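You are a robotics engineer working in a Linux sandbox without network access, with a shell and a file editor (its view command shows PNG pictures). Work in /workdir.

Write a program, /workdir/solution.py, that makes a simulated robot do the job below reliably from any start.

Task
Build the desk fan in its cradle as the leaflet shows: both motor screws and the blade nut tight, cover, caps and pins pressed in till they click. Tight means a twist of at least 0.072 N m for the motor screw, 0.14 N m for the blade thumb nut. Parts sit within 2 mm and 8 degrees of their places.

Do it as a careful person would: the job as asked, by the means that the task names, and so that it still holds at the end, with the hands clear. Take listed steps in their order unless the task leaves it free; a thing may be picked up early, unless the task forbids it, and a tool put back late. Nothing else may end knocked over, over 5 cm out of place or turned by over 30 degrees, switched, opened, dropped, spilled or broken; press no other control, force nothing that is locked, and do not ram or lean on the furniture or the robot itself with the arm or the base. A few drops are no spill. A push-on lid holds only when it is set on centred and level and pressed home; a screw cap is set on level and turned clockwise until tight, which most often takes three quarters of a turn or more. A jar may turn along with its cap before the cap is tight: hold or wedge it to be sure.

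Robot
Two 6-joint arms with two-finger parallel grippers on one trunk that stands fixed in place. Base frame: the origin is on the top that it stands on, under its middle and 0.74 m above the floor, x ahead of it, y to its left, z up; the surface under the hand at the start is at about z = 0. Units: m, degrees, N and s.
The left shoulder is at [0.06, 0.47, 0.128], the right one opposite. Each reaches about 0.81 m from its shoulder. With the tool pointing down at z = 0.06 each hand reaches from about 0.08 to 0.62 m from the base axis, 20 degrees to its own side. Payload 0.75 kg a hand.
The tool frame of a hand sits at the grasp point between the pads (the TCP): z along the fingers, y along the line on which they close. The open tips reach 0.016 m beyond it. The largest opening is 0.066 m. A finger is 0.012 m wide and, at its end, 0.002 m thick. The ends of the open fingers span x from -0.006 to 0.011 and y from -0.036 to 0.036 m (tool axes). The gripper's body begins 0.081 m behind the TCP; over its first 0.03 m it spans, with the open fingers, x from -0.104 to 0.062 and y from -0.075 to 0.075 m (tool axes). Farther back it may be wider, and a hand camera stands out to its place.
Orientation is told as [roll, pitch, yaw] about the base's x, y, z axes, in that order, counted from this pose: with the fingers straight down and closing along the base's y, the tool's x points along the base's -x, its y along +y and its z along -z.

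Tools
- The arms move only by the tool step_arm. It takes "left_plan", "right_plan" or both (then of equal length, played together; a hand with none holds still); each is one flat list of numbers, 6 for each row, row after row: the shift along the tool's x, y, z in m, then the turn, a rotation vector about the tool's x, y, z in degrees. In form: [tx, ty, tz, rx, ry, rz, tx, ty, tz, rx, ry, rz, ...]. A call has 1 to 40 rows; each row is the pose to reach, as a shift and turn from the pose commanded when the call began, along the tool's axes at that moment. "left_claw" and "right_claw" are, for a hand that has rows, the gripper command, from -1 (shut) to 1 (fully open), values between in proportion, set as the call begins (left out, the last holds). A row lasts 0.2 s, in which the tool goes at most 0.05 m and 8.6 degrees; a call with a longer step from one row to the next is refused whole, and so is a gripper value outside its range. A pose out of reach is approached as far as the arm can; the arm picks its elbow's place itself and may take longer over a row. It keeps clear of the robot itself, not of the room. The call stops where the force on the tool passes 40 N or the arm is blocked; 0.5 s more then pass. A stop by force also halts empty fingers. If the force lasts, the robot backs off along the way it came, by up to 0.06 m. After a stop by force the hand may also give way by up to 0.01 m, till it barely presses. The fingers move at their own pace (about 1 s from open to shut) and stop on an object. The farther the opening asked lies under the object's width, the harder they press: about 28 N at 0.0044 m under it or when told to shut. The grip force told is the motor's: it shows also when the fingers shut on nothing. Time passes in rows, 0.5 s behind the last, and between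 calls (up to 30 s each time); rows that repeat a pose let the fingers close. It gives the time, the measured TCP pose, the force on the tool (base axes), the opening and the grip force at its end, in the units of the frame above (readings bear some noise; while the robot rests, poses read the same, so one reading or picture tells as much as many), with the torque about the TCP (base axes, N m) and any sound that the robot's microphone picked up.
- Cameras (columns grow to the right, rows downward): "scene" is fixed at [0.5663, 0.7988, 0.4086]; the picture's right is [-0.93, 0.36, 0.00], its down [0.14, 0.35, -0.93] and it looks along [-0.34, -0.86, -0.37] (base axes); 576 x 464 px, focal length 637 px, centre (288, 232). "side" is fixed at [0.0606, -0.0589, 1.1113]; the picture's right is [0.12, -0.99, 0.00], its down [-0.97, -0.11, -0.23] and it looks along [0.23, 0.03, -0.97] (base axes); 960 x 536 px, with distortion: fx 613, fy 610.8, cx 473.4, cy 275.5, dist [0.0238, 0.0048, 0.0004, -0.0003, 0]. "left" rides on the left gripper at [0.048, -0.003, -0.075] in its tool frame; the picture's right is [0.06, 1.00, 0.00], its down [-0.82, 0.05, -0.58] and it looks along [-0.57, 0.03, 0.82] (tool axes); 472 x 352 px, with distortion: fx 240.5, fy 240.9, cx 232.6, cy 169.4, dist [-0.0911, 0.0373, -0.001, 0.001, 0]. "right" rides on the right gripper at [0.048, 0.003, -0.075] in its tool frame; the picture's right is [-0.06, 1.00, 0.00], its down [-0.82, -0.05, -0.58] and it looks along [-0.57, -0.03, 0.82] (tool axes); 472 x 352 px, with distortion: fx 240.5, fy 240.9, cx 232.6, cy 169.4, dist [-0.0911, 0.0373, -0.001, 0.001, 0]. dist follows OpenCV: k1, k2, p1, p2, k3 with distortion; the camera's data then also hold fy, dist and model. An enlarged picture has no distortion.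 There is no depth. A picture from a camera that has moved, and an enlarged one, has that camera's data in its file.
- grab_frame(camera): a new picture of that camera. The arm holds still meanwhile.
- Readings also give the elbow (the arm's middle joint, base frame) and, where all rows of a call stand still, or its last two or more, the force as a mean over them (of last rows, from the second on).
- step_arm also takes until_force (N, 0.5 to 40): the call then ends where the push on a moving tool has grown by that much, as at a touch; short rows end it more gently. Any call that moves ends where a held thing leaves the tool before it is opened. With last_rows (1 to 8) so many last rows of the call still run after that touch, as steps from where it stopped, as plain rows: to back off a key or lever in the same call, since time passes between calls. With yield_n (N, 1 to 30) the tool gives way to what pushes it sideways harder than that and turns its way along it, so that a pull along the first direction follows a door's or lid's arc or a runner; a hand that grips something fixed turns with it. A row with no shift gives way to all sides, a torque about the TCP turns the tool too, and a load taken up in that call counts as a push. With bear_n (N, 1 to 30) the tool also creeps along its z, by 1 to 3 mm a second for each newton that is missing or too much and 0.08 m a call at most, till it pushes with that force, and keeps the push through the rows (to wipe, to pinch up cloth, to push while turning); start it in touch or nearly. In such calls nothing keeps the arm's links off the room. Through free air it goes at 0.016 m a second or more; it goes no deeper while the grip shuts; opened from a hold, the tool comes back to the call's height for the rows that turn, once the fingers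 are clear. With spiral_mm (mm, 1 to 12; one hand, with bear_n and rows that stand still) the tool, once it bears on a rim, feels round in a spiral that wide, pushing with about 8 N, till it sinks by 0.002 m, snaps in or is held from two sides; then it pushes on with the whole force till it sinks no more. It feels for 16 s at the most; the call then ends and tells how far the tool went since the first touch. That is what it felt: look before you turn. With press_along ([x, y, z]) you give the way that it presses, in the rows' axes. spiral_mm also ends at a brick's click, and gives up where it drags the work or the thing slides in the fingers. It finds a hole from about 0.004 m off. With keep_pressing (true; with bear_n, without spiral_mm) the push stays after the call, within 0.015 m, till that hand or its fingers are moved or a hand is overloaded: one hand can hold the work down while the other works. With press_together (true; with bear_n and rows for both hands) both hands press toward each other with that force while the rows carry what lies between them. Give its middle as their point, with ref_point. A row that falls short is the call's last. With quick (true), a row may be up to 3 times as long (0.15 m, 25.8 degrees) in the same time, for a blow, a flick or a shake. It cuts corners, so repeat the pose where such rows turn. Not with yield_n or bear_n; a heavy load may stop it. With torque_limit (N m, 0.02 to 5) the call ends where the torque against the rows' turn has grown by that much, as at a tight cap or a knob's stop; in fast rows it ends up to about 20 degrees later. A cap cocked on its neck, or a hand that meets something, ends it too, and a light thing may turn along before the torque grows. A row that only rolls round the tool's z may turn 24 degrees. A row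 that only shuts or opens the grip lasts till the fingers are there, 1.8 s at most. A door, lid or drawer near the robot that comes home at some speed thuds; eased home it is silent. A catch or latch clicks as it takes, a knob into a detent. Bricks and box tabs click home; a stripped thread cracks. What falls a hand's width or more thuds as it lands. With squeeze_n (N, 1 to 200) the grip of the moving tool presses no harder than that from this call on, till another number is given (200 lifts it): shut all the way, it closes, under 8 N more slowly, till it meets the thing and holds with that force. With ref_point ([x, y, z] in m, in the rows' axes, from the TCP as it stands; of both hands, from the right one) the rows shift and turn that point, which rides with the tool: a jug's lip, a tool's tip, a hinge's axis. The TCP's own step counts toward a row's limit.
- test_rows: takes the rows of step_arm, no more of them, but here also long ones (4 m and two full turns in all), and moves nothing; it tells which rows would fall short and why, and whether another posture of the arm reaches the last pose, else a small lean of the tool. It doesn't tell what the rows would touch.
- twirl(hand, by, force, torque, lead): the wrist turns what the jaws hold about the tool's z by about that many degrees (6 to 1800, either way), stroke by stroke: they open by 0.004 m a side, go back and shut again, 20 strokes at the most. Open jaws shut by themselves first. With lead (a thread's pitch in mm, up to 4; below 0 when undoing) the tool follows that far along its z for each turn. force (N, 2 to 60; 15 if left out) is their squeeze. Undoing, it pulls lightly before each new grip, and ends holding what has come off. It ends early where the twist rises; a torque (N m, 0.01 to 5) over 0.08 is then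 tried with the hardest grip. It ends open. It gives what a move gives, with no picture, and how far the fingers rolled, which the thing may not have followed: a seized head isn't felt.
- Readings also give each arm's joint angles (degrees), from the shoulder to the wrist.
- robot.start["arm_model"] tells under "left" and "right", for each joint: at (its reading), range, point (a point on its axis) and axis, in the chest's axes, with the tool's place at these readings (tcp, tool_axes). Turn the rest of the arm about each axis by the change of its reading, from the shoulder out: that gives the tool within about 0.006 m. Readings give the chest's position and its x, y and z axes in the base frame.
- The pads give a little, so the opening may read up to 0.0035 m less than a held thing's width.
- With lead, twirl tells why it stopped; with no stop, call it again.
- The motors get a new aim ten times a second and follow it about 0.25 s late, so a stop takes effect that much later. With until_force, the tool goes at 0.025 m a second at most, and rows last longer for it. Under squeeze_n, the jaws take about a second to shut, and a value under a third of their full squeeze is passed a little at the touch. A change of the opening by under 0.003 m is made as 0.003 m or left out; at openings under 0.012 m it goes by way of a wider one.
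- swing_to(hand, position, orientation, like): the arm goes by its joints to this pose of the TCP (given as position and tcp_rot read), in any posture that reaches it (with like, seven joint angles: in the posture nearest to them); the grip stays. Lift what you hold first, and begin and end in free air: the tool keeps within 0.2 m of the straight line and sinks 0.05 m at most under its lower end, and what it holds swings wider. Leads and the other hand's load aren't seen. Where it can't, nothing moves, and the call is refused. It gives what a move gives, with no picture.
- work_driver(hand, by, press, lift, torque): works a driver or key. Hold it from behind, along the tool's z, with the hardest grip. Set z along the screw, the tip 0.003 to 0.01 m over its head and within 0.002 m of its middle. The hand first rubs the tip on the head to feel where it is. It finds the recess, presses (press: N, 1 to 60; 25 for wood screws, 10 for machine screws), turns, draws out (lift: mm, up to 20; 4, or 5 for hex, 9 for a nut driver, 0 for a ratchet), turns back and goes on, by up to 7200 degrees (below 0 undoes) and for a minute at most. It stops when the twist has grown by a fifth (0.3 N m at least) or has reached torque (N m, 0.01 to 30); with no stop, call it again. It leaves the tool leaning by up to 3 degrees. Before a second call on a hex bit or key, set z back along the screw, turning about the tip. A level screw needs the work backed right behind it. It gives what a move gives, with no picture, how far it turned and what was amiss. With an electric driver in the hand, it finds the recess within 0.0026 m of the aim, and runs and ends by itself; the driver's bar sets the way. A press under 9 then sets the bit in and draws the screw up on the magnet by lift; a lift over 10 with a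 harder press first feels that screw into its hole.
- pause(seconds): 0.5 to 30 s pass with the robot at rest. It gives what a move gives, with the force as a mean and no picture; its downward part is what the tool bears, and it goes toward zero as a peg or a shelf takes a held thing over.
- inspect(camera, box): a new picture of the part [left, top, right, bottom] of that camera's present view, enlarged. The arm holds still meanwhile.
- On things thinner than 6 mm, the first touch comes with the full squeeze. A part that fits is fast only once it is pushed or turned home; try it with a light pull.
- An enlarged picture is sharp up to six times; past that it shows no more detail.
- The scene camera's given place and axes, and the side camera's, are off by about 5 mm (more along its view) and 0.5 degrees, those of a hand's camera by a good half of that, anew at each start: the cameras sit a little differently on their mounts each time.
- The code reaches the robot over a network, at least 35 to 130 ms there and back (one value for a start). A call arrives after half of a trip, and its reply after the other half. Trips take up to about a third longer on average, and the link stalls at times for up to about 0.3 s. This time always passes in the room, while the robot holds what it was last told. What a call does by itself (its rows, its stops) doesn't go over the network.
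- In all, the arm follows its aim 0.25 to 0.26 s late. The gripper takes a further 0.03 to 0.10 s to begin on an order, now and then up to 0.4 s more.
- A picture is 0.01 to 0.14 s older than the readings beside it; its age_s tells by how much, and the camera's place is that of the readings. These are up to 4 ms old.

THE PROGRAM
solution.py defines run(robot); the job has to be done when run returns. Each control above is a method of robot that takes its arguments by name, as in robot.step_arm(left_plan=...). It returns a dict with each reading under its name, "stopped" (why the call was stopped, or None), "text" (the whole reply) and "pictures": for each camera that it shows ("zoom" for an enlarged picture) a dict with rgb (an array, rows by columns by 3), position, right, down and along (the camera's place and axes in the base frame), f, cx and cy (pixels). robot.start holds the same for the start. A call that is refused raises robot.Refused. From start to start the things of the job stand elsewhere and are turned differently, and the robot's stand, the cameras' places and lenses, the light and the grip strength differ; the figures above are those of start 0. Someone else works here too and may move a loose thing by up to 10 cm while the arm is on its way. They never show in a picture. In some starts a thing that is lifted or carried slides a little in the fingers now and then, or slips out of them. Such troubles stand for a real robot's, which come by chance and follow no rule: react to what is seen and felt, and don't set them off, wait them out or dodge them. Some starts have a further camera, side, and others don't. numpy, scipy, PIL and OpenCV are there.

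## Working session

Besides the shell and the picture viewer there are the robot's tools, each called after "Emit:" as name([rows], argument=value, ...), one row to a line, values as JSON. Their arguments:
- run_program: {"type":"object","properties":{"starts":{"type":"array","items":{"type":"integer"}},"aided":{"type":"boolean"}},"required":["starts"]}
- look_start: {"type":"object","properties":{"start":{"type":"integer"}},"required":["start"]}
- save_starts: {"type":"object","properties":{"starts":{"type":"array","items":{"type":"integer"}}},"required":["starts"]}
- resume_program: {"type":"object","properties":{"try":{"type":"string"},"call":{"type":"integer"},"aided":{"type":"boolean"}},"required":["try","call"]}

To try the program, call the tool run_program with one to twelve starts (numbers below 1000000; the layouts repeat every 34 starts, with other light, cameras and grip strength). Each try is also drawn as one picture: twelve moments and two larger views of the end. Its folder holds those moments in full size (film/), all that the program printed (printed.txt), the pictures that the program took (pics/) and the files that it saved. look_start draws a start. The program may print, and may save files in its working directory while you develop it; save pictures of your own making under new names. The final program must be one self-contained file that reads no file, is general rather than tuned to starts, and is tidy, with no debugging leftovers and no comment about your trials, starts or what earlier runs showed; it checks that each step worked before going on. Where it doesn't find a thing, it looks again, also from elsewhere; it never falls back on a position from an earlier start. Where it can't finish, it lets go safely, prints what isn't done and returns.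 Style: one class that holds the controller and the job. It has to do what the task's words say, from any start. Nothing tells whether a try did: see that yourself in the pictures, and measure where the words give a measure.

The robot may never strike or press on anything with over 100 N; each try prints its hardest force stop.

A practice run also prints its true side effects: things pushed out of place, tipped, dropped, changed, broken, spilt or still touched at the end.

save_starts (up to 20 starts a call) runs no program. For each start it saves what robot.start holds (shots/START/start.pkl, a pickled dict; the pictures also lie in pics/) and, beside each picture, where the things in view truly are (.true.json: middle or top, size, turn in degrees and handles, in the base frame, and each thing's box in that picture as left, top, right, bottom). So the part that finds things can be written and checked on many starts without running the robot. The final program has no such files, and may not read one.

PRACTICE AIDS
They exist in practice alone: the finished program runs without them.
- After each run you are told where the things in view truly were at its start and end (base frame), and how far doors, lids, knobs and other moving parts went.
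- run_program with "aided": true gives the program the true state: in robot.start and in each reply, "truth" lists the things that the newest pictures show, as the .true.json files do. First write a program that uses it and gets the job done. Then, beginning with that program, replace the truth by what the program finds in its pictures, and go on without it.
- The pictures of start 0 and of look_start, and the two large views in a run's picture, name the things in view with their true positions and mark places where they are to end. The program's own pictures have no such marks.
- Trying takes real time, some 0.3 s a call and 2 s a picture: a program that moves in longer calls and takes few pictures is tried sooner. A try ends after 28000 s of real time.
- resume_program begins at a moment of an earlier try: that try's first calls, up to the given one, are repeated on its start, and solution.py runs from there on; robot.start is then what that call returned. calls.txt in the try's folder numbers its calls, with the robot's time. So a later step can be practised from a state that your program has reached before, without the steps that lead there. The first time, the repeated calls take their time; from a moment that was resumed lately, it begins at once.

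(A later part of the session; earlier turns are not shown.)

```bash
cd /workdir; cat src/00_head.py src/10_models.py src/12_parts.py src/15_tables.py
```

```text
"""Builds the desk fan in its cradle, in the order of the leaflet.

The arms' readings are too rough for the fits, so every grasp and every
insertion is steered by the hand cameras: edge models of the parts are fitted
to enlarged pictures, which gives the pose of the target and of the held part
relative to the fingers.

Poses are 4 x 4 matrices in metres. Part drawings are in millimetres.
"""
import contextlib
import itertools
from types import SimpleNamespace

import cv2
import numpy as np
from scipy.spatial.transform import Rotation

MM, DEG = 1e-3, np.pi / 180
UNITS = np.array([MM, MM, MM, DEG, DEG, DEG])
DOWN = np.diag([-1.0, 1.0, -1.0, 1.0])


# ---------------------------------------------------------------- geometry

def shift(x=0.0, y=0.0, z=0.0):
    pose = np.eye(4)
    pose[:3, 3] = x, y, z
    return pose


def turn(x=0.0, y=0.0, z=0.0):
    """The turn by a rotation vector in degrees."""
    return motion(np.radians([0, 0, 0, x, y, z]))


def motion(step):
    """The pose of a shift (m) and a rotation vector (rad)."""
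    pose = shift(*step[:3])
    pose[:3, :3] = cv2.Rodrigues(np.array(step[3:], float))[0]
    return pose


def step_of(pose):
    return np.r_[pose[:3, 3], Rotation.from_matrix(pose[:3, :3]).as_rotvec()]


def inverse(pose):
    back = np.eye(4)
    back[:3, :3] = pose[:3, :3].T
    back[:3, 3] = -pose[:3, :3].T @ pose[:3, 3]
    return back


def apply(pose, points):
    return np.asarray(points) @ pose[:3, :3].T + pose[:3, 3]


def norm(vectors):
    return np.linalg.norm(vectors, axis=-1)


def unit(vectors):
    return vectors / np.maximum(norm(vectors), 1e-12)[..., None]


def heading(pose):
    return np.degrees(np.arctan2(pose[1, 0], pose[0, 0]))


def tilt(pose):
    return np.degrees(np.arccos(np.clip(pose[2, 2], -1, 1)))


def lying(x, y, yaw=0.0, z=0.0):
    return shift(x, y, z) @ turn(z=yaw)


def lie(part, height, lean):
    """The pose of a part with its middle that high (mm) and its axis tilted that far."""
    return shift(z=height * MM) @ turn(y=lean) @ shift(*-part.model.middle)


def belly_down(pose):
    """The pose spun about its z till its x points as far up as it can."""
    return pose @ turn(z=np.degrees(np.arctan2(pose[2, 1], pose[2, 0])))


def raised(pose, height):
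    return shift(z=height) @ pose


def blend(start, end, share):
    return start @ motion(step_of(inverse(start) @ end) * share)


def hinge(axis, angles):
    poses = np.tile(np.eye(4), np.shape(angles) + (1, 1))
    a, b = (axis + 1) % 3, (axis + 2) % 3
    poses[..., a, a] = poses[..., b, b] = np.cos(angles)
    poses[..., b, a], poses[..., a, b] = np.sin(angles), -np.sin(angles)
    return poses


# -------------------------------------------------------------------- arms
# Joint angles are in radians and count the same way round for both arms.

AXES, CRANK = (2, 1, 1, 0, 1, 0), 0.05955
LINKS = (shift(), shift(), shift(CRANK, 0, 0.3) @ turn(y=-90), shift(0.3), shift(), shift())
FLANGE = shift(0.1997) @ turn(y=90)
LOWEST = np.radians([-150, -60, 20, -150, 14, -166])
HIGHEST = np.radians([150, 66, 165, 150, 120, 166])


def chain(base, angles):
    """The frames of the six joints and of the tool, for one or many postures."""
    frames, frame = [], base
    for link, axis, angle in zip(LINKS, AXES, np.moveaxis(np.asarray(angles), -1, 0)):
        frame = frame @ link @ hinge(axis, angle)
        frames.append(frame)
    return np.stack(frames + [frame @ FLANGE], -3)


def jacobian(frames, point):
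    axes = frames[np.arange(6), :3, AXES]
    return np.r_[np.cross(axes, point - frames[:6, :3, 3]).T, axes.T]


def posture(base, pose):
    """The joint angles that reach the tool pose, or None."""
    wrist = inverse(base) @ pose @ inverse(FLANGE)
    (x, y, z), upper = wrist[:3, 3], np.hypot(CRANK, 0.3)
    cosine = (x * x + y * y + z * z - upper ** 2 - 0.09) / (0.6 * upper)
    if abs(cosine) > 1:
        return None
    bend, crank, waist = np.arccos(cosine), np.arctan2(CRANK, 0.3), np.arctan2(y, x)
    lift = np.arctan2(np.hypot(x, y), z) - np.arctan2(0.3 * np.sin(bend), upper + 0.3 * cosine)
    rest = hinge(1, np.pi / 2 - lift - bend) @ hinge(2, -waist) @ wrist
    angles = np.array([waist, lift - crank, bend + crank, np.arctan2(rest[1, 0], -rest[2, 0]),
                       np.arccos(np.clip(rest[0, 0], -1, 1)), np.arctan2(rest[0, 1], rest[0, 2])])
    return angles if (angles > LOWEST).all() and (angles < HIGHEST).all() else None


# ------------------------------------------------------------ part drawings
# A tint is the mix of red, green and blue in which a face stands out from
# what lies beyond its edge.

LIGHT, DARK = (0.3, 0.4, 0.3), (-0.3, -0.4, -0.3)
GREEN, ORANGE, TEAL = (-1, 1, 0), (0.7, -0.35, -0.35), (-1, 0.5, 0.5)
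BRASS, ROSY, BLUE = (0.7, 0.3, -1), (1, 0, 0), (-0.7, -0.3, 1)
ANY = (0, 0, 0)


def disc(r, x=0.0, y=0.0):
    a = np.linspace(0, 2 * np.pi, 72, endpoint=False)
    return np.c_[x + r * np.cos(a), y + r * np.sin(a)]


def oblong(x0, x1, y0, y1, r=0.0):
    x0, x1, y0, y1 = min(x0, x1), max(x0, x1), min(y0, y1), max(y0, y1)
    arcs = np.split(disc(r), 4)
    corners = [(x1 - r, y1 - r), (x0 + r, y1 - r), (x0 + r, y0 + r), (x1 - r, y0 + r)]
    return np.vstack([np.vstack([arcs[i], arcs[(i + 1) % 4][:1]]) + c for i, c in enumerate(corners)])


def drawing(step, faces=(), tubes=(), lines=(), floor=0.0):
    """An edge model with a relief map that tells what the part hides.

    faces: (height, tint, outline, holes...), seen from above; no tint, no edges.
    tubes: (start, end, start radius, end radius, tint), seen by their outlines.
    lines: (tint, points...), with the face on their left.
    floor: the height under which the faces hide nothing.
    """
    lines = list(lines)
    for z, tint, outline, *holes in faces:
        if tint is not None:
            lines += [rim(tint, z, loop) for loop in [outline] + [hole[::-1] for hole in holes]]
    points, tangents, tints = [np.zeros((0, 3))], [np.zeros((0, 3))], []
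    for tint, *path in lines:
        path = np.array(path, float)
        run = np.r_[0, np.cumsum(norm(np.diff(path, axis=0)))]
        count = max(int(round(run[-1] / step)), 2)
        at = (np.arange(count) + 0.5) * run[-1] / count
        piece = np.searchsorted(run, at) - 1
        along = unit(path[piece + 1] - path[piece])
        points.append(path[piece] + along * (at - run[piece])[:, None])
        tangents.append(along)
        tints += [tint] * count
    relief = np.full((800, 800), -np.inf, np.float32)
    for z, _, *loops in sorted(faces, key=lambda face: face[0]):
        mask = np.zeros(relief.shape, np.uint8)
        cv2.fillPoly(mask, [np.round((loop * 2 + 400) * 16).astype(np.int32) for loop in loops], 1, shift=4)
        relief[cv2.erode(mask, np.ones((3, 3), np.uint8)) > 0] = z * MM
    tubes = [(np.array(a) * MM, np.array(b) * MM, ra * MM, rb * MM, tint) for a, b, ra, rb, tint in tubes]
    points = np.vstack(points) * MM
    return SimpleNamespace(points=points, tangents=np.vstack(tangents), tints=np.array(tints, float).reshape(-1, 3),
                           tubes=tubes, relief=relief, step=step * MM, floor=floor * MM,
                           top=max(float(relief.max()), 0.0), doubt=0.3 * MM / np.ptp(points, axis=0).max(),
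                           middle=np.array([0, 0, (points[:, 2].min() + points[:, 2].max()) / 2]))


def post(r, z0, z1, tint, x=0.0, y=0.0):
    return (x, y, z0), (x, y, z1), r, r, tint


def rim(tint, z, loop):
    return (tint, *np.c_[np.vstack([loop, loop[:1]]), np.full(len(loop) + 1, z)])


def round_about(points, count):
    """Copies of the points, turned evenly about z."""
    points = np.array(points, float)
    return [points @ turn(z=360 * i / count)[:points.shape[1], :points.shape[1]].T for i in range(count)]


CORNERS = list(itertools.product((1, -1), repeat=2))


def cradle_drawing():
    faces, tubes, lines = [(8, LIGHT, oblong(-79.5, 79.5, -111.5, 111.5)), (5.8, LIGHT, oblong(116.9, 149.2, -118, 118))], [], []
    for a, b in CORNERS:
        bracket = np.array([(77.65, 68.4), (77.65, 106.8), (40.4, 106.8), (40.4, 99.95), (70.8, 99.95), (70.8, 68.4)]) * (a, b)
        faces += [(8, DARK, bracket[::a * b]), (17, None, bracket)]
        lines.append((DARK, *np.c_[bracket[:3], [24.2] * 3][::a * b]))
    for y in range(-100, 101, 40):
        faces += [(30, None, disc(6.8, 133.05, y)), (5.8, DARK, disc(6.8, 133.05, y))]
        tubes.append(post(6.8, 5.8, 30, DARK, 133.05, y))
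    return drawing(2.5, faces, tubes, lines)


def housing_drawing():
    shell = oblong(-70, 70, -99, 99, 6)
    faces = [(46, LIGHT, shell, oblong(-66.8, 66.8, -37.8, 95.7, 1), oblong(-66.8, 66.8, -95.7, -41, 1)),
             (0.9, GREEN, shell), (39, None, oblong(-69, 69, -98, -39)),
             (38.2, LIGHT, disc(66.6, 0, 29), disc(64.15, 0, 29)), (15.1, LIGHT, disc(17.3, 0, 29), disc(15, 0, 29))]
    faces += [(46, LIGHT, disc(7.5, 58 * a, 29 + 58 * b), disc(3.5, 58 * a, 29 + 58 * b)) for a, b in CORNERS]
    faces += [(22.2, LIGHT, disc(6.1, x, 29), disc(2.8, x, 29)) for x in (26, -26)]
    return drawing(1.5, faces)


def motor_drawing():
    ear = disc(7.2, 26)[np.r_[-22:23]]
    faces = [(24.3, ANY, disc(13.2)), (24.3, None, disc(14)), (27.1, BRASS, disc(5.9)), (46, None, disc(3)), (0, DARK, disc(14))]
    lines = []
    for s in (1, -1):
        faces.append((21.4, None, s * np.vstack([(10, -9.1), (20, -7.1), ear, (20, 7.1), (10, 9.1)]), disc(3.3, 26 * s)))
        lines += [(LIGHT, *np.c_[s * ear, [21.4] * len(ear)]), rim(LIGHT, 21.4, disc(3.3, 26 * s)[::-1]),
                  (LIGHT, (12 * s, -9.1 * s, 21.4), (20 * s, -7.1 * s, 21.4)),
                  (LIGHT, (20 * s, 7.1 * s, 21.4), (12 * s, 9.1 * s, 21.4))]
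    return drawing(1, faces, [post(3, 29, 44, ANY)], lines)


def tipped_motor_drawing():
    tubes = [post(14, 1.3, 23.7, ANY), post(3, 27.4, 45.5, ANY), post(5.7, 24.3, 27.4, BRASS)]
    return drawing(1, (), tubes, [rim(ANY, z, disc(r)) for z, r in ((1.3, 14.1), (5, 14), (24.2, 13.6), (27.4, 5.7), (45.5, 2.9))])


def screw_drawing():
    rims = [rim(ANY, z, disc(r)) for z, r in ((17, 2.85), (17, 3.6), (15.7, 4.5), (12.9, 4.5), (0.8, 2.4))]
    return drawing(0.5, (), [post(4.5, 12.9, 15.7, ANY), post(2.48, 0.8, 12.9, ANY)], rims)


def rotor_drawing():
    blade = [(27, -17, 1.6), (49.2, -22.2, 1.6), (59.2, -14.7, 1.6), (59.9, 11.9, 10), (51.2, 16.9, 10), (13, 0.6, 10)]
    lines = [(LIGHT, *edge) for edge in round_about(blade, 5) + round_about(np.c_[disc(13)[1:11], [10] * 10], 5)]
    faces = [(6, None, face) for face in round_about([(13, -4), (56, 0), (59.9, 11.9), (51.2, 16.9), (13, 0.6)], 5)]
    return drawing(1.5, faces + [(10, None, disc(13))], (), lines + [rim(LIGHT, 10, disc(3)[::-1])])


def nut_drawing():
    a = np.linspace(0, 2 * np.pi, 120, endpoint=False)
    lobes = (12.4 + 0.58 * np.cos(10 * a))[:, None] * np.c_[np.cos(a), np.sin(a)]
    return drawing(1, [(14, ORANGE, lobes), (2.5, ORANGE, lobes)], [post(12.8, 2.5, 14, ORANGE)])


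def battery_drawing():
    return drawing(1.5, [(18, ROSY, oblong(-20.1, 20.1, -8.2, 8.2)), (17.5, None, oblong(-32.5, 32.5, -9.2, 9.2))],
                   [((-30, y, 9), (30, y, 9), 9.2, 9.2, TEAL) for y in (9.2, -9.2)])


def board_drawing():
    faces = [(1.6, GREEN, oblong(-22, 22, -17, 17), disc(1.9, 16), disc(1.9, -16)), (11, (1, -0.5, 0.5), disc(8.2)), (28, None, disc(2.9))]
    return drawing(1, faces, [post(2.9, 12, 25, BRASS)], [rim(BRASS, 28, disc(1.6))])


def cover_drawing():
    shell = oblong(-70, 70, -28.5, 28.5, 6)
    return drawing(1.5, [(19, LIGHT, shell, disc(4.2, 38, -1.6)), (6, LIGHT, shell)])


def wheel_drawing():
    return drawing(1, [(13, ANY, disc(12.7)), (10, None, disc(14.2)), (0, ANY, disc(14.1))], [post(13.9, 0, 11, ANY)])


def guard_drawing():
    shell = oblong(-70, 70, -70, 70, 6)
    return drawing(1.5, [(19, LIGHT, shell, disc(64.1), *[disc(4.4, 58.2 * a, 58.2 * b) for a, b in CORNERS]),
                         (6, LIGHT, shell), (19, None, disc(65)), (28.2, LIGHT, disc(20.1), disc(16.5))])


def pin_drawing():
    tubes = [post(6.45, 23.5, 30.5, ANY), post(2.7, 2.6, 23.5, ANY), ((0, 0, 0), (0, 0, 2.6), 1.4, 2.7, ANY)]
    return drawing(0.8, (), tubes, [rim(ANY, 32, disc(5.4)), rim(ANY, 23.5, disc(6.45)), rim(ANY, 0, disc(1.4))])


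def hub_drawing():
    pale = (0, 0.3, 0.7)
    return drawing(1.2, [(9.2, ORANGE, disc(19.1)), (5.8, ORANGE, disc(19.1))], (),
                   [rim(pale, 11, disc(11.4)), rim(pale, 11, disc(10.6)[::-1])])


def driver_drawing():
    """The electric driver, from the tip of its bit."""
    cross = np.vstack(round_about([(5, -1.2), (5, 1.2), (1.2, 1.2)], 4))
    pad = [(-20.3, y, z) for y, z in ((13, 126.1), (13, 190.3), (-13, 190.3), (-13, 126.1), (13, 126.1))]
    tubes = [post(5.9, 123, 210, BLUE, 14.6 * a, 14.8 * b) for a, b in CORNERS] + [post(3.3, 28, 58, ANY)]
    lines = [rim(LIGHT, 220.8, cross), (BLUE, *pad), (ANY, *np.c_[disc(3.2)[24:49], [13.3] * 25]), (ANY, (0, 0, 0), (0, 0, 0.1))]
    return drawing(2, [(216, None, oblong(-19.8, 19.8, -20.2, 20.2, 5.5))], tubes, lines, 116)


def part(name, model, blocks, fold, level, hold, width, spare=16, closings=None, lies=(), holds=()):
    """A kind of part, with its origin in the middle of its underside.

    blocks: the room it takes, as in BENCH. fold: how often it repeats in a full turn (0: round).
    level: the height of its plainest edges as it lies on the bench.
    hold: where the fingers' ends go; width: how wide it is there; spare: how much wider they open.
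    closings: the turns about z of the line on which they close, from y.
    lies: for a part with a head and a shank, how it may lie: the height of its middle and the tilt of its axis.
    holds: where it is then held: how far along its axis, the width there, how far under the axis, at what cost.
    """
    balls = [np.c_[model.points, np.full(len(model.points), MM)][::max(len(model.points) // 70, 1)]]
    balls += [np.linspace((*a, ra), (*b, rb), 4) for a, b, ra, rb, _ in model.tubes]
    balls = np.vstack(balls)
    return SimpleNamespace(name=name, model=model, blocks=np.array(blocks, float), balls=balls, fold=fold, level=level,
                           radius=(norm(balls[:, :2]) + balls[:, 3]).max(),
                           hold=np.array(hold) * MM, width=width * MM, spare=spare * MM, lies=lies, holds=holds,
                           closings=np.arange(0, 360, 15) if closings is None else closings)


def round_block(r, top):
    return 0, 0, 0, r, r, r, top


CRADLE = cradle_drawing()
LEAFLET = drawing(5, (), (), [(LIGHT, (85, 210, 152), (0, 210, 5), (0, -210, 5), (85, -210, 152))])
WHIRL = drawing(5, [(10, LIGHT, disc(61))])
ACROSS = (0, 180)
HOUSING = part("housing", housing_drawing(), [(0, 0, 0, 70, 99, 6, 46)], 1, 43, (0, 29, 6.5), 34.6,
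               closings=(0, 180, 20, 160, 200, 340, 40, 140, 220, 320))
# Once the housing is in the cradle, the fingers may go between its walls.
HOLLOW = np.array([(0, 0, 0, 70, 99, 6, 3), (0, -68.5, 0, 69, 29.5, 0, 39), (0, 29, 0, 17.3, 17.3, 17.3, 15)]
                  + [(x, 0, 0, 1.6, 97, 0, 46) for x in (68.4, -68.4)] + [(0, y, 0, 68, 1.6, 0, 46) for y in (97.4, -39.4, -97.4)]
                  + [(58 * a, 29 + 58 * b, 0, 9, 9, 9, 46) for a, b in CORNERS] + [(x, 29, 0, 6, 6, 6, 22) for x in (26, -26)]
                  + [(x, 29 + y, 30 * i, 1.4, 18, 0, 38) for i, (x, y) in enumerate(disc(65)[::6])])
MOTOR = part("motor", motor_drawing(), [round_block(14, 27), (0, 0, 0, 33.2, 7.2, 7, 21.4), round_block(3, 46)], 2, 23,
             (0, 0, 14.5), 28, closings=(0, 180, 12, 168, 192, 348))
TIPPED_MOTOR = part("tipped motor", tipped_motor_drawing(), [round_block(14, 46)], 0, 14, (0, 0, 37), 6, 12,
                    lies=[(14, 90), (22, 90)], holds=[(38, 6, 4, 0)])
SCREW = part("motor screw", screw_drawing(), [round_block(4.5, 17)], 0, 4, (0, 0, 12.5), 9, 10,
             lies=[(3.7, 80), (11.7, 80), (8.1, 180)], holds=[(14.3, 9, 3, 0)])
BLADES = [(*apply(turn(z=yaw), (x, y, 0))[:2], yaw, length, width, 4, 10) for yaw in range(0, 360, 72)
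          for x, y, length, width in ((49, -2.5, 11, 19.5), (29, -4, 10, 13))]
ROTOR = part("rotor", rotor_drawing(), [round_block(20, 10), *BLADES], 5, 6, (0, 0, 6), 26, 6)
NUT = part("blade nut", nut_drawing(), [round_block(13, 14)], 10, 13, (0, 0, 4), 25.5, closings=np.arange(0, 360, 18))
BATTERY = part("battery", battery_drawing(), [(0, 0, 0, 33, 18.5, 6, 18)], 2, 13, (0, 0, 5.5), 37, closings=ACROSS)
BOARD = part("speed board", board_drawing(), [(0, 0, 0, 22, 17, 0, 13), round_block(3, 28)], 2, 3,
             (0, 0, 4.5), 16.4, 12)
COVER = part("battery cover", cover_drawing(), [(0, 0, 0, 70, 28.5, 6, 19)], 1, 19, (0, 0, 9), 57, 9, ACROSS)
WHEEL = part("speed wheel cap", wheel_drawing(), [round_block(14, 13)], 0, 11, (0, 0, 4), 27.6)
GUARD = part("front guard", guard_drawing(), [(0, 0, 0, 70, 70, 6, 19), round_block(20, 28)], 4, 21, (0, 0, 21.5), 40)
PIN = part("push pin", pin_drawing(), [round_block(6.5, 32)], 0, 5, (0, 0, 27), 12.9, 10,
           lies=[(5, 80), (13, 80), (8, 97), (11, 63), (16, 180)], holds=[(27, 12.9, 4.5, 0), (18, 5.4, 3.5, 2), (10, 5.4, 2.5, 4)])
HUB = part("hub cap", hub_drawing(), [round_block(19.1, 11)], 0, 10, (0, 0, 4), 38.2)
DRIVER = part("electric driver", driver_drawing(), [(0, 0, 0, 21, 21, 5, 220)], 1, 220, (0, 0, 157), 42, 24)

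# A finger as a wedge of half spaces (x, y from the pad outward, z | limit), a little oversize.
FINGER_WEDGE = np.array([[1, 0, 0.39, 0.0158], [-1, 0, 0.39, 0.0100], [0, -1, -0.02, -0.0002],
                         [0, 1, 0.42, 0.0100], [0, 1, 0, 0.028], [1, 0, 0, 0.032], [0, 0, 1, 0.0172],
                         [0, 0, -1, 0.09]])
# The robot as balls (frame, x, y, z, radius in mm); a finger's y counts from its pad.
BODY = np.array([(1, 0, 0, z, 55) for z in (110, 180, 250, 300)] + [(2, 0, 0, 0, 55)]
                + [(2, x, 0, 0, 40) for x in range(60, 301, 48)] + [(6, 0, 0, z, 42) for z in (-160, -120)]
                + [(6, x, y, -86, 20) for x in (-8, 8) for y in range(-60, 61, 24)]
                + [(6, 51, 0, -74, 19), (6, 35, 0, -100, 22), (6, -55, 0, -135, 32)]
                + [(6, x, y, z, 22) for x, z in ((-98, -113), (-76, -116), (-92, -138)) for y in (-10, 10)], float)
FINGER = np.array([(x, 1 + 0.28 * back, 15 - back, 1 + 0.19 * back) for back in (0, 3, 7, 12, 19, 28, 40, 55)
                   for x in np.linspace(-1.9 - 0.21 * back, 6.9 + 0.12 * back, 3)])
# How far (degrees) friction lets each joint trail its aim.
PLAY = np.radians([0.1, 0.65, 0.3, 0.13, 0.15, 0.13])
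STIFFNESS = np.array([80, 265, 227, 10, 37, 10])
FINGER_ENDS, OPEN = np.array([3, 0, 16]) * MM, 66 * MM
# Nearer than this to the axis of its waist, an arm's wrist can't be steered.
WRIST_OUT = 0.085
PARKED = np.radians([-50, -18, 112, 0, 80, 0])
# How far (mm, degrees) an arm's stand, its joint zeros and its camera may be off.
DOUBT = np.r_[np.array([60, 60, 2, 0.5, 0.5, 1.2]) * UNITS, np.radians([0.01, 0.4, 0.4, 3, 2.5, 2.5]),
              np.array([3, 3, 3.5, 0.25, 0.25, 0.25]) * UNITS]

# The bench round the cradle as blocks: x, y, yaw, half length, half width, corner radius, top (mm).
BENCH = {
    "back wall": [(925, 0, 0, 500, 1500, 0, 2000)],
    "side wall": [(0, -1097, 0, 1500, 500, 0, 2000)],
    "leaflet": [(400, 0, 0, 250 - 25 * i, 270, 0, 45 * (i + 1)) for i in range(6)],
    "spares": [(359, 456, 0, 63, 143, 0, 44)],
    "stand": [(37.5, 423.5, 0, 98, 36, 0, 70), (78, 425, 0, 18, 18, 18, 205)],
    "plate": [(0, 0, 0, 79.5, 111.5, 0, 8)],
    "brackets": [(x * a, y * b, 0, dx, dy, 0, 24.2) for a in (1, -1) for b in (1, -1)
                 for x, y, dx, dy in ((74.2, 87.6, 3.5, 19.2), (59, 103.4, 18.6, 3.5))],
    "rack": [(133, 0, 0, 16, 118, 0, 6)] + [(133, y, 0, 7, 7, 7, 38 if y > 50 else 32) for y in range(-100, 101, 40)],
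}
FAN = np.array([(0, 0, 0, 70, 99, 6, 75)], float)
# Round its own base the robot refuses to take a hand into this block.
KEEP_OUT = np.array([(0, 0, 0, 100, 81, 49, 85)], float)
# Where a screw's tip is in each post of the rack.
POSTS = np.array([(133.05, y, 21) for y in range(100, -101, -40)]) * MM
# The cost above which a grasp is taken only if there is no better way.
AWKWARD = 22
RING = np.c_[disc(0.015)[::9], np.zeros(8)]
BENCH_TOP = SimpleNamespace(part=None, pose=shift())
AREA = (-330, 400), (-600, 520)
SPOTS = [(x, y) for i, y in enumerate((0.4, 0.23, 0.07, -0.1, -0.26, -0.4, -0.53))
         for x in (-0.23, -0.07, 0.11, 0.28)[::(-1) ** i]
         if not (x > 0.2 and abs(y) < 0.15 or x < 0 and y > 0.3 or x < -0.2 and y < -0.3)] + [(-0.18, -0.52)]


class Trouble(Exception):
    """A step didn't work out."""
```

```bash
cd /workdir; cat src/20_robot.py src/30_vision.py
```

```text
class FanBuilder:
    def __init__(self, robot):
        self.robot, self.reply = robot, robot.start
        self.random = np.random.default_rng(0)
        self.blocks = {name: np.array(blocks, float) for name, blocks in BENCH.items()}
        self.left, self.right = self.arms = [self.new_arm("left", 1), self.new_arm("right", -1)]
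        self.things, self.heard, self.shaft = [], [], None
        self.add_thing(DRIVER, shift(-0.0045, 0.424, 0.006))
        self.note(robot.start)
        self.note_stands()

    def new_arm(self, name, side):
        lens = self.reply["pictures"][name]
        arm = SimpleNamespace(name=name, side=side, stand=shift(0.06, side * 0.47, 0.128), load=None,
                              signs=np.array([-side, 1, 1, -side, 1, -side]), aim=self.told_pose(name),
                              lag=np.array([PLAY, -PLAY]), way=np.zeros(6, int), errors=np.zeros(18), sights=[],
                              size=np.array(lens["rgb"].shape[1::-1]), lens=lens,
                              parked=PARKED * (side, 1, 1, 1, 1, 1), adrift=False)
        arm.told_mount = inverse(arm.aim) @ self.told_camera(lens)
        arm.base, arm.zeros, arm.mount = self.geometry(arm, arm.errors)
        return arm

    # -------------------------------------------------------------- readings

    def told_pose(self, name):
        pose = shift(*self.reply[name + "_position"])
        pose[:3, :3] = Rotation.from_euler("xyz", self.reply[name + "_tcp_rot"], degrees=True).as_matrix()
        return pose @ DOWN

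    @staticmethod
    def told_camera(shot):
        pose = shift(*shot["position"])
        pose[:3, :3] = Rotation.from_matrix(np.c_[shot["right"], shot["down"], shot["along"]]).as_matrix()
        return pose

    @staticmethod
    def geometry(arm, errors):
        """The shoulder's pose in the cradle's frame, the joint zeros and the camera's mount."""
        return shift(-0.293, 0.02) @ arm.stand @ motion(errors[:6]), errors[6:12], arm.told_mount @ motion(errors[12:])

    def told_angles(self, arm, pose):
        """The read joint angles, sharpened by a read tool pose."""
        angles = np.radians(np.delete(self.reply[arm.name + "_joint angles"], 2)) * arm.signs
        frames = chain(arm.stand, angles)
        miss = np.r_[pose[:3, 3] - frames[6, :3, 3], step_of(pose @ inverse(frames[6]))[3:]]
        weight = np.array([20, 20, 20, 3, 3, 3])
        rows = np.r_[jacobian(frames, pose[:3, 3]) * weight[:, None], np.eye(6)]
        return angles + np.linalg.lstsq(rows, np.r_[miss * weight, np.zeros(6)], rcond=None)[0]

    def note(self, reply):
        self.reply = reply
        self.heard.append(reply.get("heard") or "")
        for arm in self.arms:
            arm.read = self.told_angles(arm, self.told_pose(arm.name))
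            arm.width = reply[arm.name + "_width"]
        return reply

    def note_stands(self):
        middle = (self.left.base[:2, 3] + self.right.base[:2, 3]) / 2 / MM
        self.blocks["pole"] = np.array([(middle[0] - 60, middle[1], 0, 58, 58, 58, 40),
                                        (middle[0] - 70, middle[1], 0, 40, 30, 10, 2000)])
        for arm in self.arms:
            x, y = arm.base[:2, 3] / MM
            self.blocks[arm.name + " base"] = np.array([(x, y, 0, 104, 104, 90, 25), (x, y, 0, 72, 72, 72, 160),
                                                        (x - 140, y, 0, 60, 50, 0, 90)])

    @staticmethod
    def angles(arm):
        return arm.read + arm.zeros

    def tool(self, arm):
        """Where the tool truly is, in the cradle's frame."""
        return chain(arm.base, self.angles(arm))[6]

    def other(self, arm):
        return self.right if arm is self.left else self.left

    # ------------------------------------------------------------ clearances

    def balls(self, arm, angles, width, load):
        """Centres (posture, ball) and radii of the arm's body, then its fingers, then its load."""
        fingers = np.vstack([(FINGER * MM + (0, width / 2, 0, 0)) * (1, side, 1, 1) for side in (1, -1)])
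        balls = [BODY[:, 1:] * MM, fingers]
        if load is not None:
            balls.append(np.c_[apply(load.pose, load.part.balls[:, :3]), load.part.balls[:, 3]])
        balls = np.vstack(balls)
        owners = np.r_[BODY[:, 0], np.full(len(balls) - len(BODY), 6)].astype(int)
        frames = chain(arm.base, np.atleast_2d(angles))[:, owners]
        return np.einsum("nbij,bj->nbi", frames[..., :3, :3], balls[:, :3]) + frames[..., :3, 3], balls[:, 3]

    def gaps(self, centres, ignore=(), blocks=None):
        """The distance from each point to the nearest block."""
        if blocks is None:
            blocks = np.vstack([blocks for name, blocks in self.blocks.items() if name not in ignore])
        x, y, yaw, length, width, corner, top = (blocks * (MM, MM, DEG, MM, MM, MM, MM)).T
        dx, dy = centres[..., :1] - x, centres[..., 1:2] - y
        u = np.abs(dx * np.cos(yaw) + dy * np.sin(yaw)) - length + corner
        v = np.abs(dy * np.cos(yaw) - dx * np.sin(yaw)) - width + corner
        beside = np.hypot(np.maximum(u, 0), np.maximum(v, 0)) + np.minimum(np.maximum(u, v), 0) - corner
        above = centres[..., 2:] - top
        inside = np.minimum(np.maximum(beside, above), 0)
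        return (np.hypot(np.maximum(beside, 0), np.maximum(above, 0)) + inside).min(-1)

    def clearance(self, arm, angles, width=None, load=None, touching=None, alone=False):
        """For each posture the least gaps of the arm's body and of its fingers with their load.

        touching: the blocks that fingers and load may touch, as they then may the table.
        """
        width = arm.width if width is None else width
        centres, radii = self.balls(arm, angles, width, load)
        count = len(BODY)
        body = np.minimum(self.gaps(centres[:, :count]), centres[:, :count, 2])
        tips = self.gaps(centres[:, count:], touching or ())
        gaps = np.c_[body, np.minimum(tips, centres[:, count:, 2]) if touching is None else tips] - radii
        hand, upper = slice(11, None), slice(0, 3)
        own = norm(centres[:, hand, None] - centres[:, None, upper]) - radii[hand, None] - radii[upper]
        gaps[:, hand] = np.minimum(gaps[:, hand], own.min(2))
        if norm(centres[:, count, :2] - arm.base[:2, 3]).min() < 0.25:
            told = self.balls(arm, angles - arm.zeros, width, None)[0][:, hand] - (*arm.base[:2, 3], 0)
            barred = (self.gaps(told, blocks=KEEP_OUT) - radii[hand][:told.shape[1]]).min(1)
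            gaps[:, 1] = np.minimum(gaps[:, 1], barred)
        if not alone:
            mate = self.other(arm)
            others, sizes = self.balls(mate, self.angles(mate), mate.width, mate.load)
            near = norm(others[0, :, None] - centres[:, 13]).min(1) < 0.5
            if near.any():
                apart = norm(centres[:, :, None] - others[0, near]) - sizes[near] - radii[:, None]
                gaps = np.minimum(gaps, apart.min(2) - 8 * MM)
        frames = chain(arm.base, np.atleast_2d(angles))
        gaps[:, 0] = ((frames[:, 4, :3, 3] - frames[:, 0, :3, 3]) * frames[:, 0, :3, 0]).sum(1) - WRIST_OUT
        return gaps[:, :count].min(1), gaps[:, count:].min(1)

    def room(self, arm, angles, **options):
        return np.minimum(*self.clearance(arm, angles, load=arm.load, **options))

    # ---------------------------------------------------------------- moving

    @staticmethod
    def spread_out(arm, corners, stride):
        """Postures along the joint-space path, at most a stride (m, or 3 rad per m) apart."""
        path = [corners[0]]
        for start, end in zip(corners, corners[1:]):
            tools = chain(arm.base, np.linspace(start, end, 9))[:, 6]
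            turns = norm(np.diff(tools[:, :3, :3], axis=0).reshape(8, 9)) / np.sqrt(2)
            longest = max(norm(np.diff(tools[:, :3, 3], axis=0)).max(), turns.max() / 3, np.abs(end - start).max() / 32)
            path += list(np.linspace(start, end, int(8 * longest / stride) + 2)[1:])

    def route(self, arm, goal, margin=18 * MM):
        """The corners of a free joint-space path to the goal."""
        start = self.angles(arm)
        ends = self.room(arm, [start, goal])

        def free(corners):
            path = self.spread_out(arm, corners, 0.02)
            away = [np.abs(path - end).max(1) * 0.08 for end in (start, goal)]
            needed = np.minimum(margin, np.minimum(ends[0] + away[0], ends[1] + away[1]) - 2 * MM)
            return (self.room(arm, path) > needed).all()

        def lifted(angles, height):
            higher = posture(arm.base, raised(chain(arm.base, angles)[6], height))
            return angles - (0, height * 2, 0, 0, 0, 0) if higher is None else higher

        if free([start, goal]):
            return [start, goal]
        hubs = np.array([lifted(end, height) for end in (start, goal) for height in (0.04, 0.1, 0.18)])
        centres = np.vstack([hubs, hubs[[1, 4]].mean(0), start, goal, arm.parked])
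        outward, inward, tried = [], [], set()
        for spread in (0.1, 0.15, 0.2, 0.3, 0.4, 0.5, 0.6):
            hubs = hubs[self.room(arm, hubs) > min(margin, ends.min() + 5 * MM)]
            outward += [tuple(hub) for hub in hubs if free([start, hub])]
            inward += [tuple(hub) for hub in hubs if free([hub, goal])]
            ways = [np.array([start, *pair, goal]) for pair in set(itertools.product(outward, inward)) - tried]
            for way in sorted(ways, key=lambda way: norm(np.diff(way, axis=0)).sum())[:40]:
                tried.add((tuple(way[1]), tuple(way[2])))
                if free(way[1:3]):
                    return way
            hubs = np.clip(self.random.normal(np.tile(centres, (3, 1)), spread), LOWEST, HIGHEST)
        raise Trouble(f"no free way for the {arm.name} arm")

    def step(self, arm, rows, **options):
        try:
            stopped = self.note(self.robot.step_arm(**{arm.name + "_plan": rows}, **options))["stopped"]
        except self.robot.Refused as refusal:
            raise Trouble(f"a move was refused: {refusal}") from refusal
        if stopped:
            self.halt(stopped)

    def halt(self, reason):
        for arm in self.arms:
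            arm.aim, arm.adrift = self.told_pose(arm.name), True
        raise Trouble(reason)

    def anchor(self, arm):
        """Makes the robot's aim known again after a stop, by a swing to where the arm is."""
        orientation = Rotation.from_matrix((arm.aim @ DOWN)[:3, :3]).as_euler("xyz", degrees=True)
        with contextlib.suppress(self.robot.Refused):
            reply = self.robot.swing_to(hand=arm.name, position=arm.aim[:3, 3].tolist(), orientation=orientation.tolist(),
                                        like=list(self.reply[arm.name + "_joint angles"]))
            arm.adrift = bool(self.note(reply)["stopped"])

    def send(self, arm, poses, **options):
        """Commands the poses, given as the robot reads them, one to a row."""
        if arm.adrift:
            self.anchor(arm)
        while poses:
            rows = [step_of(inverse(arm.aim) @ pose) / (1, 1, 1, DEG, DEG, DEG) for pose in poses[:40]]
            rows = list(itertools.takewhile(lambda row: norm(row[3:]) < 165, rows))
            self.step(arm, np.ravel(rows).tolist(), **options)
            arm.aim, poses = poses[len(rows) - 1], poses[len(rows):]

    def aim_at(self, arm, aims, **options):
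        """Commands the joint angles, given as the robot reads them."""
        poses = [arm.aim]
        for pose in chain(arm.stand, aims)[:, 6]:
            step = step_of(inverse(poses[-1]) @ pose)
            count = int(max(norm(step[:3]) / 0.049, norm(step[3:]) / (8.5 * DEG))) + 1
            poses += [blend(poses[-1], pose, (i + 1) / count) for i in range(count)]
        self.send(arm, poses[1:], **options)

    def drive(self, arm, path, push=0.0, rest=0, learn=True, **options):
        """Runs through the postures, each joint aimed ahead by what friction holds it back."""
        aims, before = [], self.angles(arm)
        for angles in path:
            change = angles - before
            arm.way = np.where(np.abs(change) > 0.08 * DEG, change > 0, arm.way).astype(int)
            aims.append(angles - arm.zeros - arm.lag[arm.way, range(6)])
            before = np.where(np.abs(change) > 0.08 * DEG, angles, before)
        aims[-1] = aims[-1] + push
        self.aim_at(arm, aims + aims[-1:] * rest, **options)
        if np.abs(self.angles(arm) - path[-1]).max() > 15 * DEG:
            self.halt(f"the {arm.name} arm didn't follow")
        if learn:
            miss = np.clip(self.angles(arm) - path[-1], -1.2 * DEG, 1.2 * DEG)
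            arm.lag[arm.way, range(6)] += 0.55 * miss
            arm.lag[1 - arm.way, range(6)] += 0.25 * miss
            middle, play = arm.lag.mean(0), np.clip((arm.lag[0] - arm.lag[1]) / 2, 0.5 * PLAY, 1.6 * PLAY)
            arm.lag = np.array([middle + play, middle - play])

    def travel(self, arm, pose, rest=1):
        """Takes the tool to the pose through free air."""
        goal = pose if np.ndim(pose) == 1 else posture(arm.base, pose)
        if goal is None:
            raise Trouble(f"out of the {arm.name} arm's reach")
        path = self.spread_out(arm, self.route(arm, goal), 0.04 if arm.load is None else 0.018)
        ease = [path[-1] + (path[-2] - path[-1]) * 0.25] if len(path) > 2 else []
        self.drive(arm, [*path[1:-1], *ease, goal], rest=rest)

    def line(self, arm, pose, stride):
        start = self.tool(arm)
        step = step_of(inverse(start) @ pose)
        count = int(max(norm(step[:3]), norm(step[3:]) / 4) / stride) + 1
        path = [posture(arm.base, blend(start, pose, (i + 1) / count)) for i in range(count)]
        if path[-1] is None:
            raise Trouble(f"out of the {arm.name} arm's reach")
        return [angles for angles in path if angles is not None]

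    def glide(self, arm, pose, stride=0.012, **options):
        """Takes the tool straight to the pose."""
        self.drive(arm, self.line(arm, pose, stride), **options)

    def settle(self, arm, pose, within=0.5, point=FINGER_ENDS, height=1.2, tries=10):
        """Nudges the arm till a point of the tool is that near (mm) to its place, sideways and in height."""
        lag = arm.lag.copy()
        for attempt in range(tries + 1):
            miss = (apply(self.tool(arm), point) - apply(pose, point)) / MM
            if attempt > 2 and norm(miss) > 6:
                arm.lag = lag
                raise Trouble(f"something holds the {arm.name} arm back")
            if norm(miss[:2]) < within and abs(miss[2]) < height or attempt == tries:
                return norm(miss[:2])
            self.glide(arm, pose, rest=1)

    def roll(self, arm, angle, stride=23, rest=0, sink=0.0, **options):
        """Turns the last joint alone, clockwise as seen from behind; returns how far it trails (degrees)."""
        shares = np.linspace(0, 1, int(abs(angle) / stride) + 2)[1:].tolist() + [1] * rest
        self.send(arm, [arm.aim @ turn(z=angle * share) @ shift(z=sink * share) for share in shares], **options)
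        return np.degrees(self.told_angles(arm, arm.aim)[5] - arm.read[5])

    def set_claw(self, arm, width):
        self.step(arm, [0.0] * 6, **{arm.name + "_claw": float(np.clip(2 * width / OPEN - 1, -1, 1))})

    def park(self, arm):
        if np.abs(self.angles(arm) - arm.parked).max() > 4 * DEG:
            self.travel(arm, arm.parked, rest=0)

    def pushing(self, arm, point, force):
        """The joint offsets that make the arm push down at a point with that force."""
        return -force * jacobian(chain(arm.base, self.angles(arm)), point)[2] / STIFFNESS

    def relax(self, arm):
        """Aims the arm at where it is, so that it pushes no more."""
        self.drive(arm, [self.angles(arm)], push=arm.lag[arm.way, range(6)] - arm.lag.mean(0), rest=1, learn=False)

    def press(self, arm, goal, point, forces, rest=3):
        """Pushes down with each force in turn, keeping the tool plumb with the goal; yields after each.

        point: where it pushes, in the tool's frame. What it yields is how far (mm) that is above its goal.
        """
        def height():
            return apply(self.tool(arm), point)[2] - apply(goal, point)[2]

        trim = np.zeros(6)
        for force in forces:
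            plumb = posture(arm.base, raised(goal, height()))
            if plumb is None:
                raise Trouble(f"out of the {arm.name} arm's reach")
            trim = np.clip(trim + 0.7 * (plumb - self.angles(arm)), -1.5 * DEG, 1.5 * DEG)
            push = self.pushing(arm, apply(goal, point), force)
            friction = arm.lag.mean(0) + np.array([0, -1, -1, 0, 0, 0]) * np.sign(push) * PLAY
            self.aim_at(arm, [plumb - arm.zeros - friction + push + trim] * (1 + rest))
            yield height() / MM
    # ---------------------------------------------------------- edge fitting

    @staticmethod
    def project(picture, points):
        """Pixels and depths of points."""
        seen = apply(picture.view, points)
        depth = np.maximum(seen[..., 2], 1e-3)
        return seen[..., :2] / depth[..., None] * picture.f + picture.centre, depth

    @staticmethod
    def hides(model, points, eye):
        """Whether the model stands between the eye and each point (all in its frame)."""
        way = unit(eye - points)
        if not model.top:
            probes = points[:, None] + way[:, None] * np.arange(0.8, 34, 1.2)[:, None] * MM
            hidden = np.zeros(len(points), bool)
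            for a, b, ra, rb, _ in model.tubes:
                share = (probes - a) @ (b - a) / norm(b - a) ** 2
                off = norm(probes - a - share[..., None] * (b - a))
                hidden |= ((share > 0) & (share < 1) & (off < ra + (rb - ra) * share - 0.35 * MM)).any(1)
            return hidden
        rise = np.maximum(way[:, 2], 0.05)
        near = np.maximum((model.floor - points[:, 2]) / rise, 1.2 * MM)
        far = np.minimum((model.top - points[:, 2]) / rise, norm(eye - points))
        run = near[:, None] + np.maximum(far - near, 0)[:, None] * np.linspace(0, 1, 48) ** 1.5
        probes = points[:, None] + way[:, None] * run[..., None]
        cells = np.clip(np.round(probes[..., :2] / MM * 2 + 400).astype(int), 0, 799)
        return (model.relief[cells[..., 1], cells[..., 0]] > probes[..., 2] + 0.3 * MM).any(1)

    @staticmethod
    def behind_fingers(picture, points):
        """Whether a finger stands between the camera and each point."""
        both = np.vstack([inverse(picture.view)[:3, 3], points])
        hidden = np.zeros(len(points), bool)
        for (tool, width), side in itertools.product(picture.hands, (1, -1)):
            local = apply(inverse(tool), both) * (1, side, 1) - (0, width / 2, 0)
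            outside = local @ FINGER_WEDGE[:, :3].T - FINGER_WEDGE[:, 3]
            at_eye, at_point = outside[0], outside[1:]
            slope = at_point - at_eye
            cut = -at_eye / np.where(np.abs(slope) < 1e-12, 1e-12, slope)
            enter = np.where(slope < 0, cut, 0).max(1)
            leave = np.where(slope >= 0, cut, 1).min(1)
            hidden |= np.maximum(enter, 0) < np.minimum(leave, 1)
        return hidden

    def edges(self, model, pose, picture, screens=()):
        """The model's edge points that the picture can show, with tangents and tints."""
        eye = inverse(picture.view @ pose)[:3, 3]
        points, tangents, tints = [model.points], [model.tangents], [model.tints]
        for a, b, ra, rb, tint in model.tubes:
            axis = unit(b - a)
            across = eye - a - axis * ((eye - a) @ axis)
            lean = (ra + (rb - ra) * ((eye - a) @ axis) / norm(b - a)) / max(norm(across), 1e-6)
            if abs(lean) < 0.9:
                count = max(int(norm(b - a) / model.step), 2)
                share = ((np.arange(count) + 0.5) / count)[:, None]
                for side in (1, -1):
                    out = unit(across) * lean + side * np.cross(axis, unit(across)) * np.sqrt(1 - lean ** 2)
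                    start, end = a + out * ra, b + out * rb
                    points.append(start + (end - start) * share)
                    tangents.append(np.tile(side * unit(end - start), (count, 1)))
                    tints.append(np.tile(tint, (count, 1)))
        points, tangents, tints = np.vstack(points), np.vstack(tangents), np.vstack(tints)
        pixels, depth = self.project(picture, apply(pose, points))
        shown = (pixels > 4).all(1) & (pixels < np.array(picture.image.shape[1::-1]) - 5).all(1) & (depth > 0.02)
        points, tangents, tints = points[shown], tangents[shown], tints[shown]
        shown = ~self.hides(model, points, eye) & ~self.behind_fingers(picture, apply(pose, points))
        for other, place in screens:
            into = inverse(place) @ pose
            shown &= ~self.hides(other, apply(into, points), apply(into, eye))
        return points[shown], tangents[shown], tints[shown]

    def outline(self, picture, pose, points, tangents):
        """Pixels, outward normals and pixels per metre of edge points."""
        pixels, depth = self.project(picture, apply(pose, points))
        along = unit(self.project(picture, apply(pose, points + tangents * 1e-4))[0] - pixels)
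        return pixels, np.c_[-along[:, 1], along[:, 0]], picture.f / depth

    @staticmethod
    def slopes(picture, pixels, normals, span):
        """How the colour falls across each edge point, up to a span (px) either way, and the sharp part of that."""
        along = np.c_[normals[:, 1], -normals[:, 0]]
        line = pixels[:, None] + normals[:, None] * np.arange(-span - 1, span + 2)[:, None]
        profile = 0
        for aside in (-1.5, 0, 1.5):
            at = (line + aside * along[:, None]).astype(np.float32)
            profile = profile + cv2.remap(picture.image, at, None, cv2.INTER_LINEAR, borderMode=cv2.BORDER_REPLICATE) / 3
        fall = profile[:, :-2] - profile[:, 2:]
        return fall, fall - cv2.blur(fall, (7, 1), borderType=cv2.BORDER_REPLICATE)

    def proof(self, model, pose, picture, screens):
        """The number of the model's edge points at which an edge stands out from the picture's grain."""
        points, tangents, _ = self.edges(model, pose, picture, screens)
        if len(points) < 6:
            return 0.0
        sharp = norm(cv2.blur(self.slopes(picture, *self.outline(picture, pose, points, tangents)[:2], 13)[1], (1, 5)))
        return np.clip((sharp[:, 12:15].max(1) / (np.median(sharp) + 0.01) - 2.5) / 1.5, 0, 1).sum()

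    def match(self, picture, pixels, normals, tints, reach):
        """For each edge point the offset (px) and contrast of the best edge within its reach (px)."""
        span = int(np.clip(np.ceil(reach.max()), 2, 40)) + 2
        fall, sharp = self.slopes(picture, pixels, normals, span + 1)
        fall = np.where(tints.any(1)[:, None], np.einsum("nkc,nc->nk", fall, tints), norm(sharp) * 1.5)
        before, here, after = fall[:, :-2], fall[:, 1:-1], fall[:, 2:]
        offsets = np.arange(-span, span + 1)
        peak = (here > before) & (here >= after) & (np.abs(offsets) <= reach[:, None] + 1)
        strong = np.maximum(np.where(peak, here, 0).max(1, keepdims=True), 1e-6)
        merit = np.where(peak, np.minimum(here / strong, 0.6), 0) * np.exp(-(offsets / reach[:, None]) ** 2)
        rows, best = np.arange(len(pixels)), merit.argmax(1)
        a, b, c = before[rows, best], here[rows, best], after[rows, best]
        fine = np.clip((a - c) / np.minimum(2 * (a - 2 * b + c), -1e-6), -0.5, 0.5)
        return offsets[best] + fine, np.where(merit[rows, best] > 0, b, 0)

    def fit(self, model, pictures, guess, slack, reach, screens=(), prior=None):
        """Fits the model's pose to the pictures.

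        slack: how far (mm, degrees; the model's axes) it may lie from the prior pose.
        reach: how far (mm) from the guess its edges are sought at first.
        The result tells the share of the edges that were found, the share found exactly, a merit
        to choose among fits by, and how sure the pose is.
        """
        pose, prior = guess, guess if prior is None else prior
        stiffness = 1 / np.r_[np.array(slack, float) * UNITS, model.doubt] ** 2
        result = SimpleNamespace(pose=guess, share=0.0, count=0, shown=0, exact=0.0, merit=0.0, grip=np.zeros((6, 6)))
        reaches = [reach] + [r for r in (4.0, 2.5, 1.5, 1.0) if r < reach] + [0.7, 0.6]
        for number, reach in enumerate(reaches):
            if number in (0, 2):
                sets = [(p, *self.edges(model, pose, p, screens)) for p in pictures]
                sets = [s for s in sets if len(s[1])]
            if not sets:
                return result
            rows, misses, contrasts, noises = [], [], [], []
            for picture, points, tangents, tints in sets:
                pixels, normals, scale = self.outline(picture, pose, points, tangents)
                offset, contrast = self.match(picture, pixels, normals, tints, np.maximum(reach * MM * scale, 1.5))
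                to_camera = picture.view @ pose
                seen = apply(to_camera, points)
                pull = np.c_[normals, -(normals * seen[:, :2]).sum(1) / seen[:, 2]] @ to_camera[:3, :3]
                rows.append(np.c_[pull, np.cross(points, pull), (pull * (points - model.middle)).sum(1)])
                misses.append(offset / scale)
                contrasts.append(contrast)
                noises.append(np.hypot(0.25 / scale, 0.08 * MM))
            rows, misses, contrasts, noises = (np.concatenate(x) for x in (rows, misses, contrasts, noises))
            trust = np.clip((contrasts - 1.0) / 4.0, 0, 1)
            away, change = np.r_[step_of(inverse(prior) @ pose), 0], np.zeros(7)
            for limit in (1.2, 0.8, 0.6, 0.45):
                limit = np.maximum(limit * reach * MM, 4 * noises)
                weight = trust * np.clip(1 - ((misses - rows @ change) / limit) ** 2, 0, 1) ** 2 / (3 * noises) ** 2
                grip = rows.T @ (rows * weight[:, None])
                change = np.linalg.solve(grip + np.diag(stiffness), rows.T @ (weight * misses) - stiffness * away)
            pose = pose @ motion(change[:6])
        off = np.abs(misses - rows @ change) / noises
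        found, exact = trust * (off < 3), trust * np.exp(-off ** 2 / 2)
        return SimpleNamespace(pose=pose, share=found.mean(), count=found.sum(), shown=len(found), exact=exact.mean(),
                               merit=exact.sum() * exact.mean(), grip=grip[:6, :6])

    def search(self, model, picture, guess, radius, yaws, grain, keep=3, screens=()):
        """The best few poses among the guess shifted (mm) and turned on the level."""
        pivot = shift(*apply(guess, model.middle))
        blur = max(0.55 * grain * MM * picture.f / self.project(picture, pivot[:3, 3])[1], 0.6)
        shrink = min(1.0, 1.2 / blur)
        image = cv2.resize(picture.image, None, fx=shrink, fy=shrink, interpolation=cv2.INTER_AREA)
        image = cv2.GaussianBlur(image, (0, 0), blur * shrink)
        fine = min(1.0, 2.2 * shrink)
        edges = self.grain_of(cv2.resize(picture.image, None, fx=fine, fy=fine, interpolation=cv2.INTER_AREA))
        edges = cv2.resize(cv2.GaussianBlur(edges, (0, 0), blur * fine), image.shape[1::-1]) * max(blur * fine, 1) * 1.5
        slopes = np.dstack([cv2.Sobel(image, cv2.CV_32F, 1, 0) / 4, cv2.Sobel(image, cv2.CV_32F, 0, 1) / 4, edges])
        slopes[[0, -1]] = slopes[:, [0, -1]] = 0
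        side = np.arange(-int(radius / grain), int(radius / grain) + 1) * grain * MM
        grid = np.array([(x, y, 0) for x in side for y in side if np.hypot(x, y) <= radius * MM + 1e-9])
        found, listed = [], np.inf
        for yaw in yaws:
            pose = pivot @ turn(z=yaw) @ inverse(pivot) @ guess
            if abs(yaw - listed) > 20:
                listed, shown = yaw, self.edges(model, pose, picture, screens)
                points, tangents, tints = (x[::max(len(shown[0]) // 90, 1)] for x in shown)
            if len(points) < 8:
                continue
            pixels, normals, _ = self.outline(picture, pose, points, tangents)
            at = np.round((self.project(picture, apply(pose, points) + grid[:, None])[0] + 0.5) * shrink - 0.5).astype(int)
            slope = slopes[np.clip(at[..., 1], 0, len(image) - 1), np.clip(at[..., 0], 0, image.shape[1] - 1)]
            (x, y), fall = normals.T, -((slope[..., :3] * normals[:, :1] + slope[..., 3:6] * normals[:, 1:]) * tints).sum(2)
            sharp = slope[..., 6] * (x * x - y * y) + slope[..., 7] * 2 * x * y
            score = np.where(tints.any(1), fall / (np.abs(fall) + 4), sharp).mean(1)
            found.append((score.max(), shift(*grid[score.argmax()]) @ pose, points))
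        best = []
        for _, pose, points in sorted(found, key=lambda item: -item[0]):
            if all(norm(apply(pose, points) - apply(other, points)).max() > 4 * grain * MM for other in best):
                best.append(pose)
            if len(best) == keep:
                break
        return best
```

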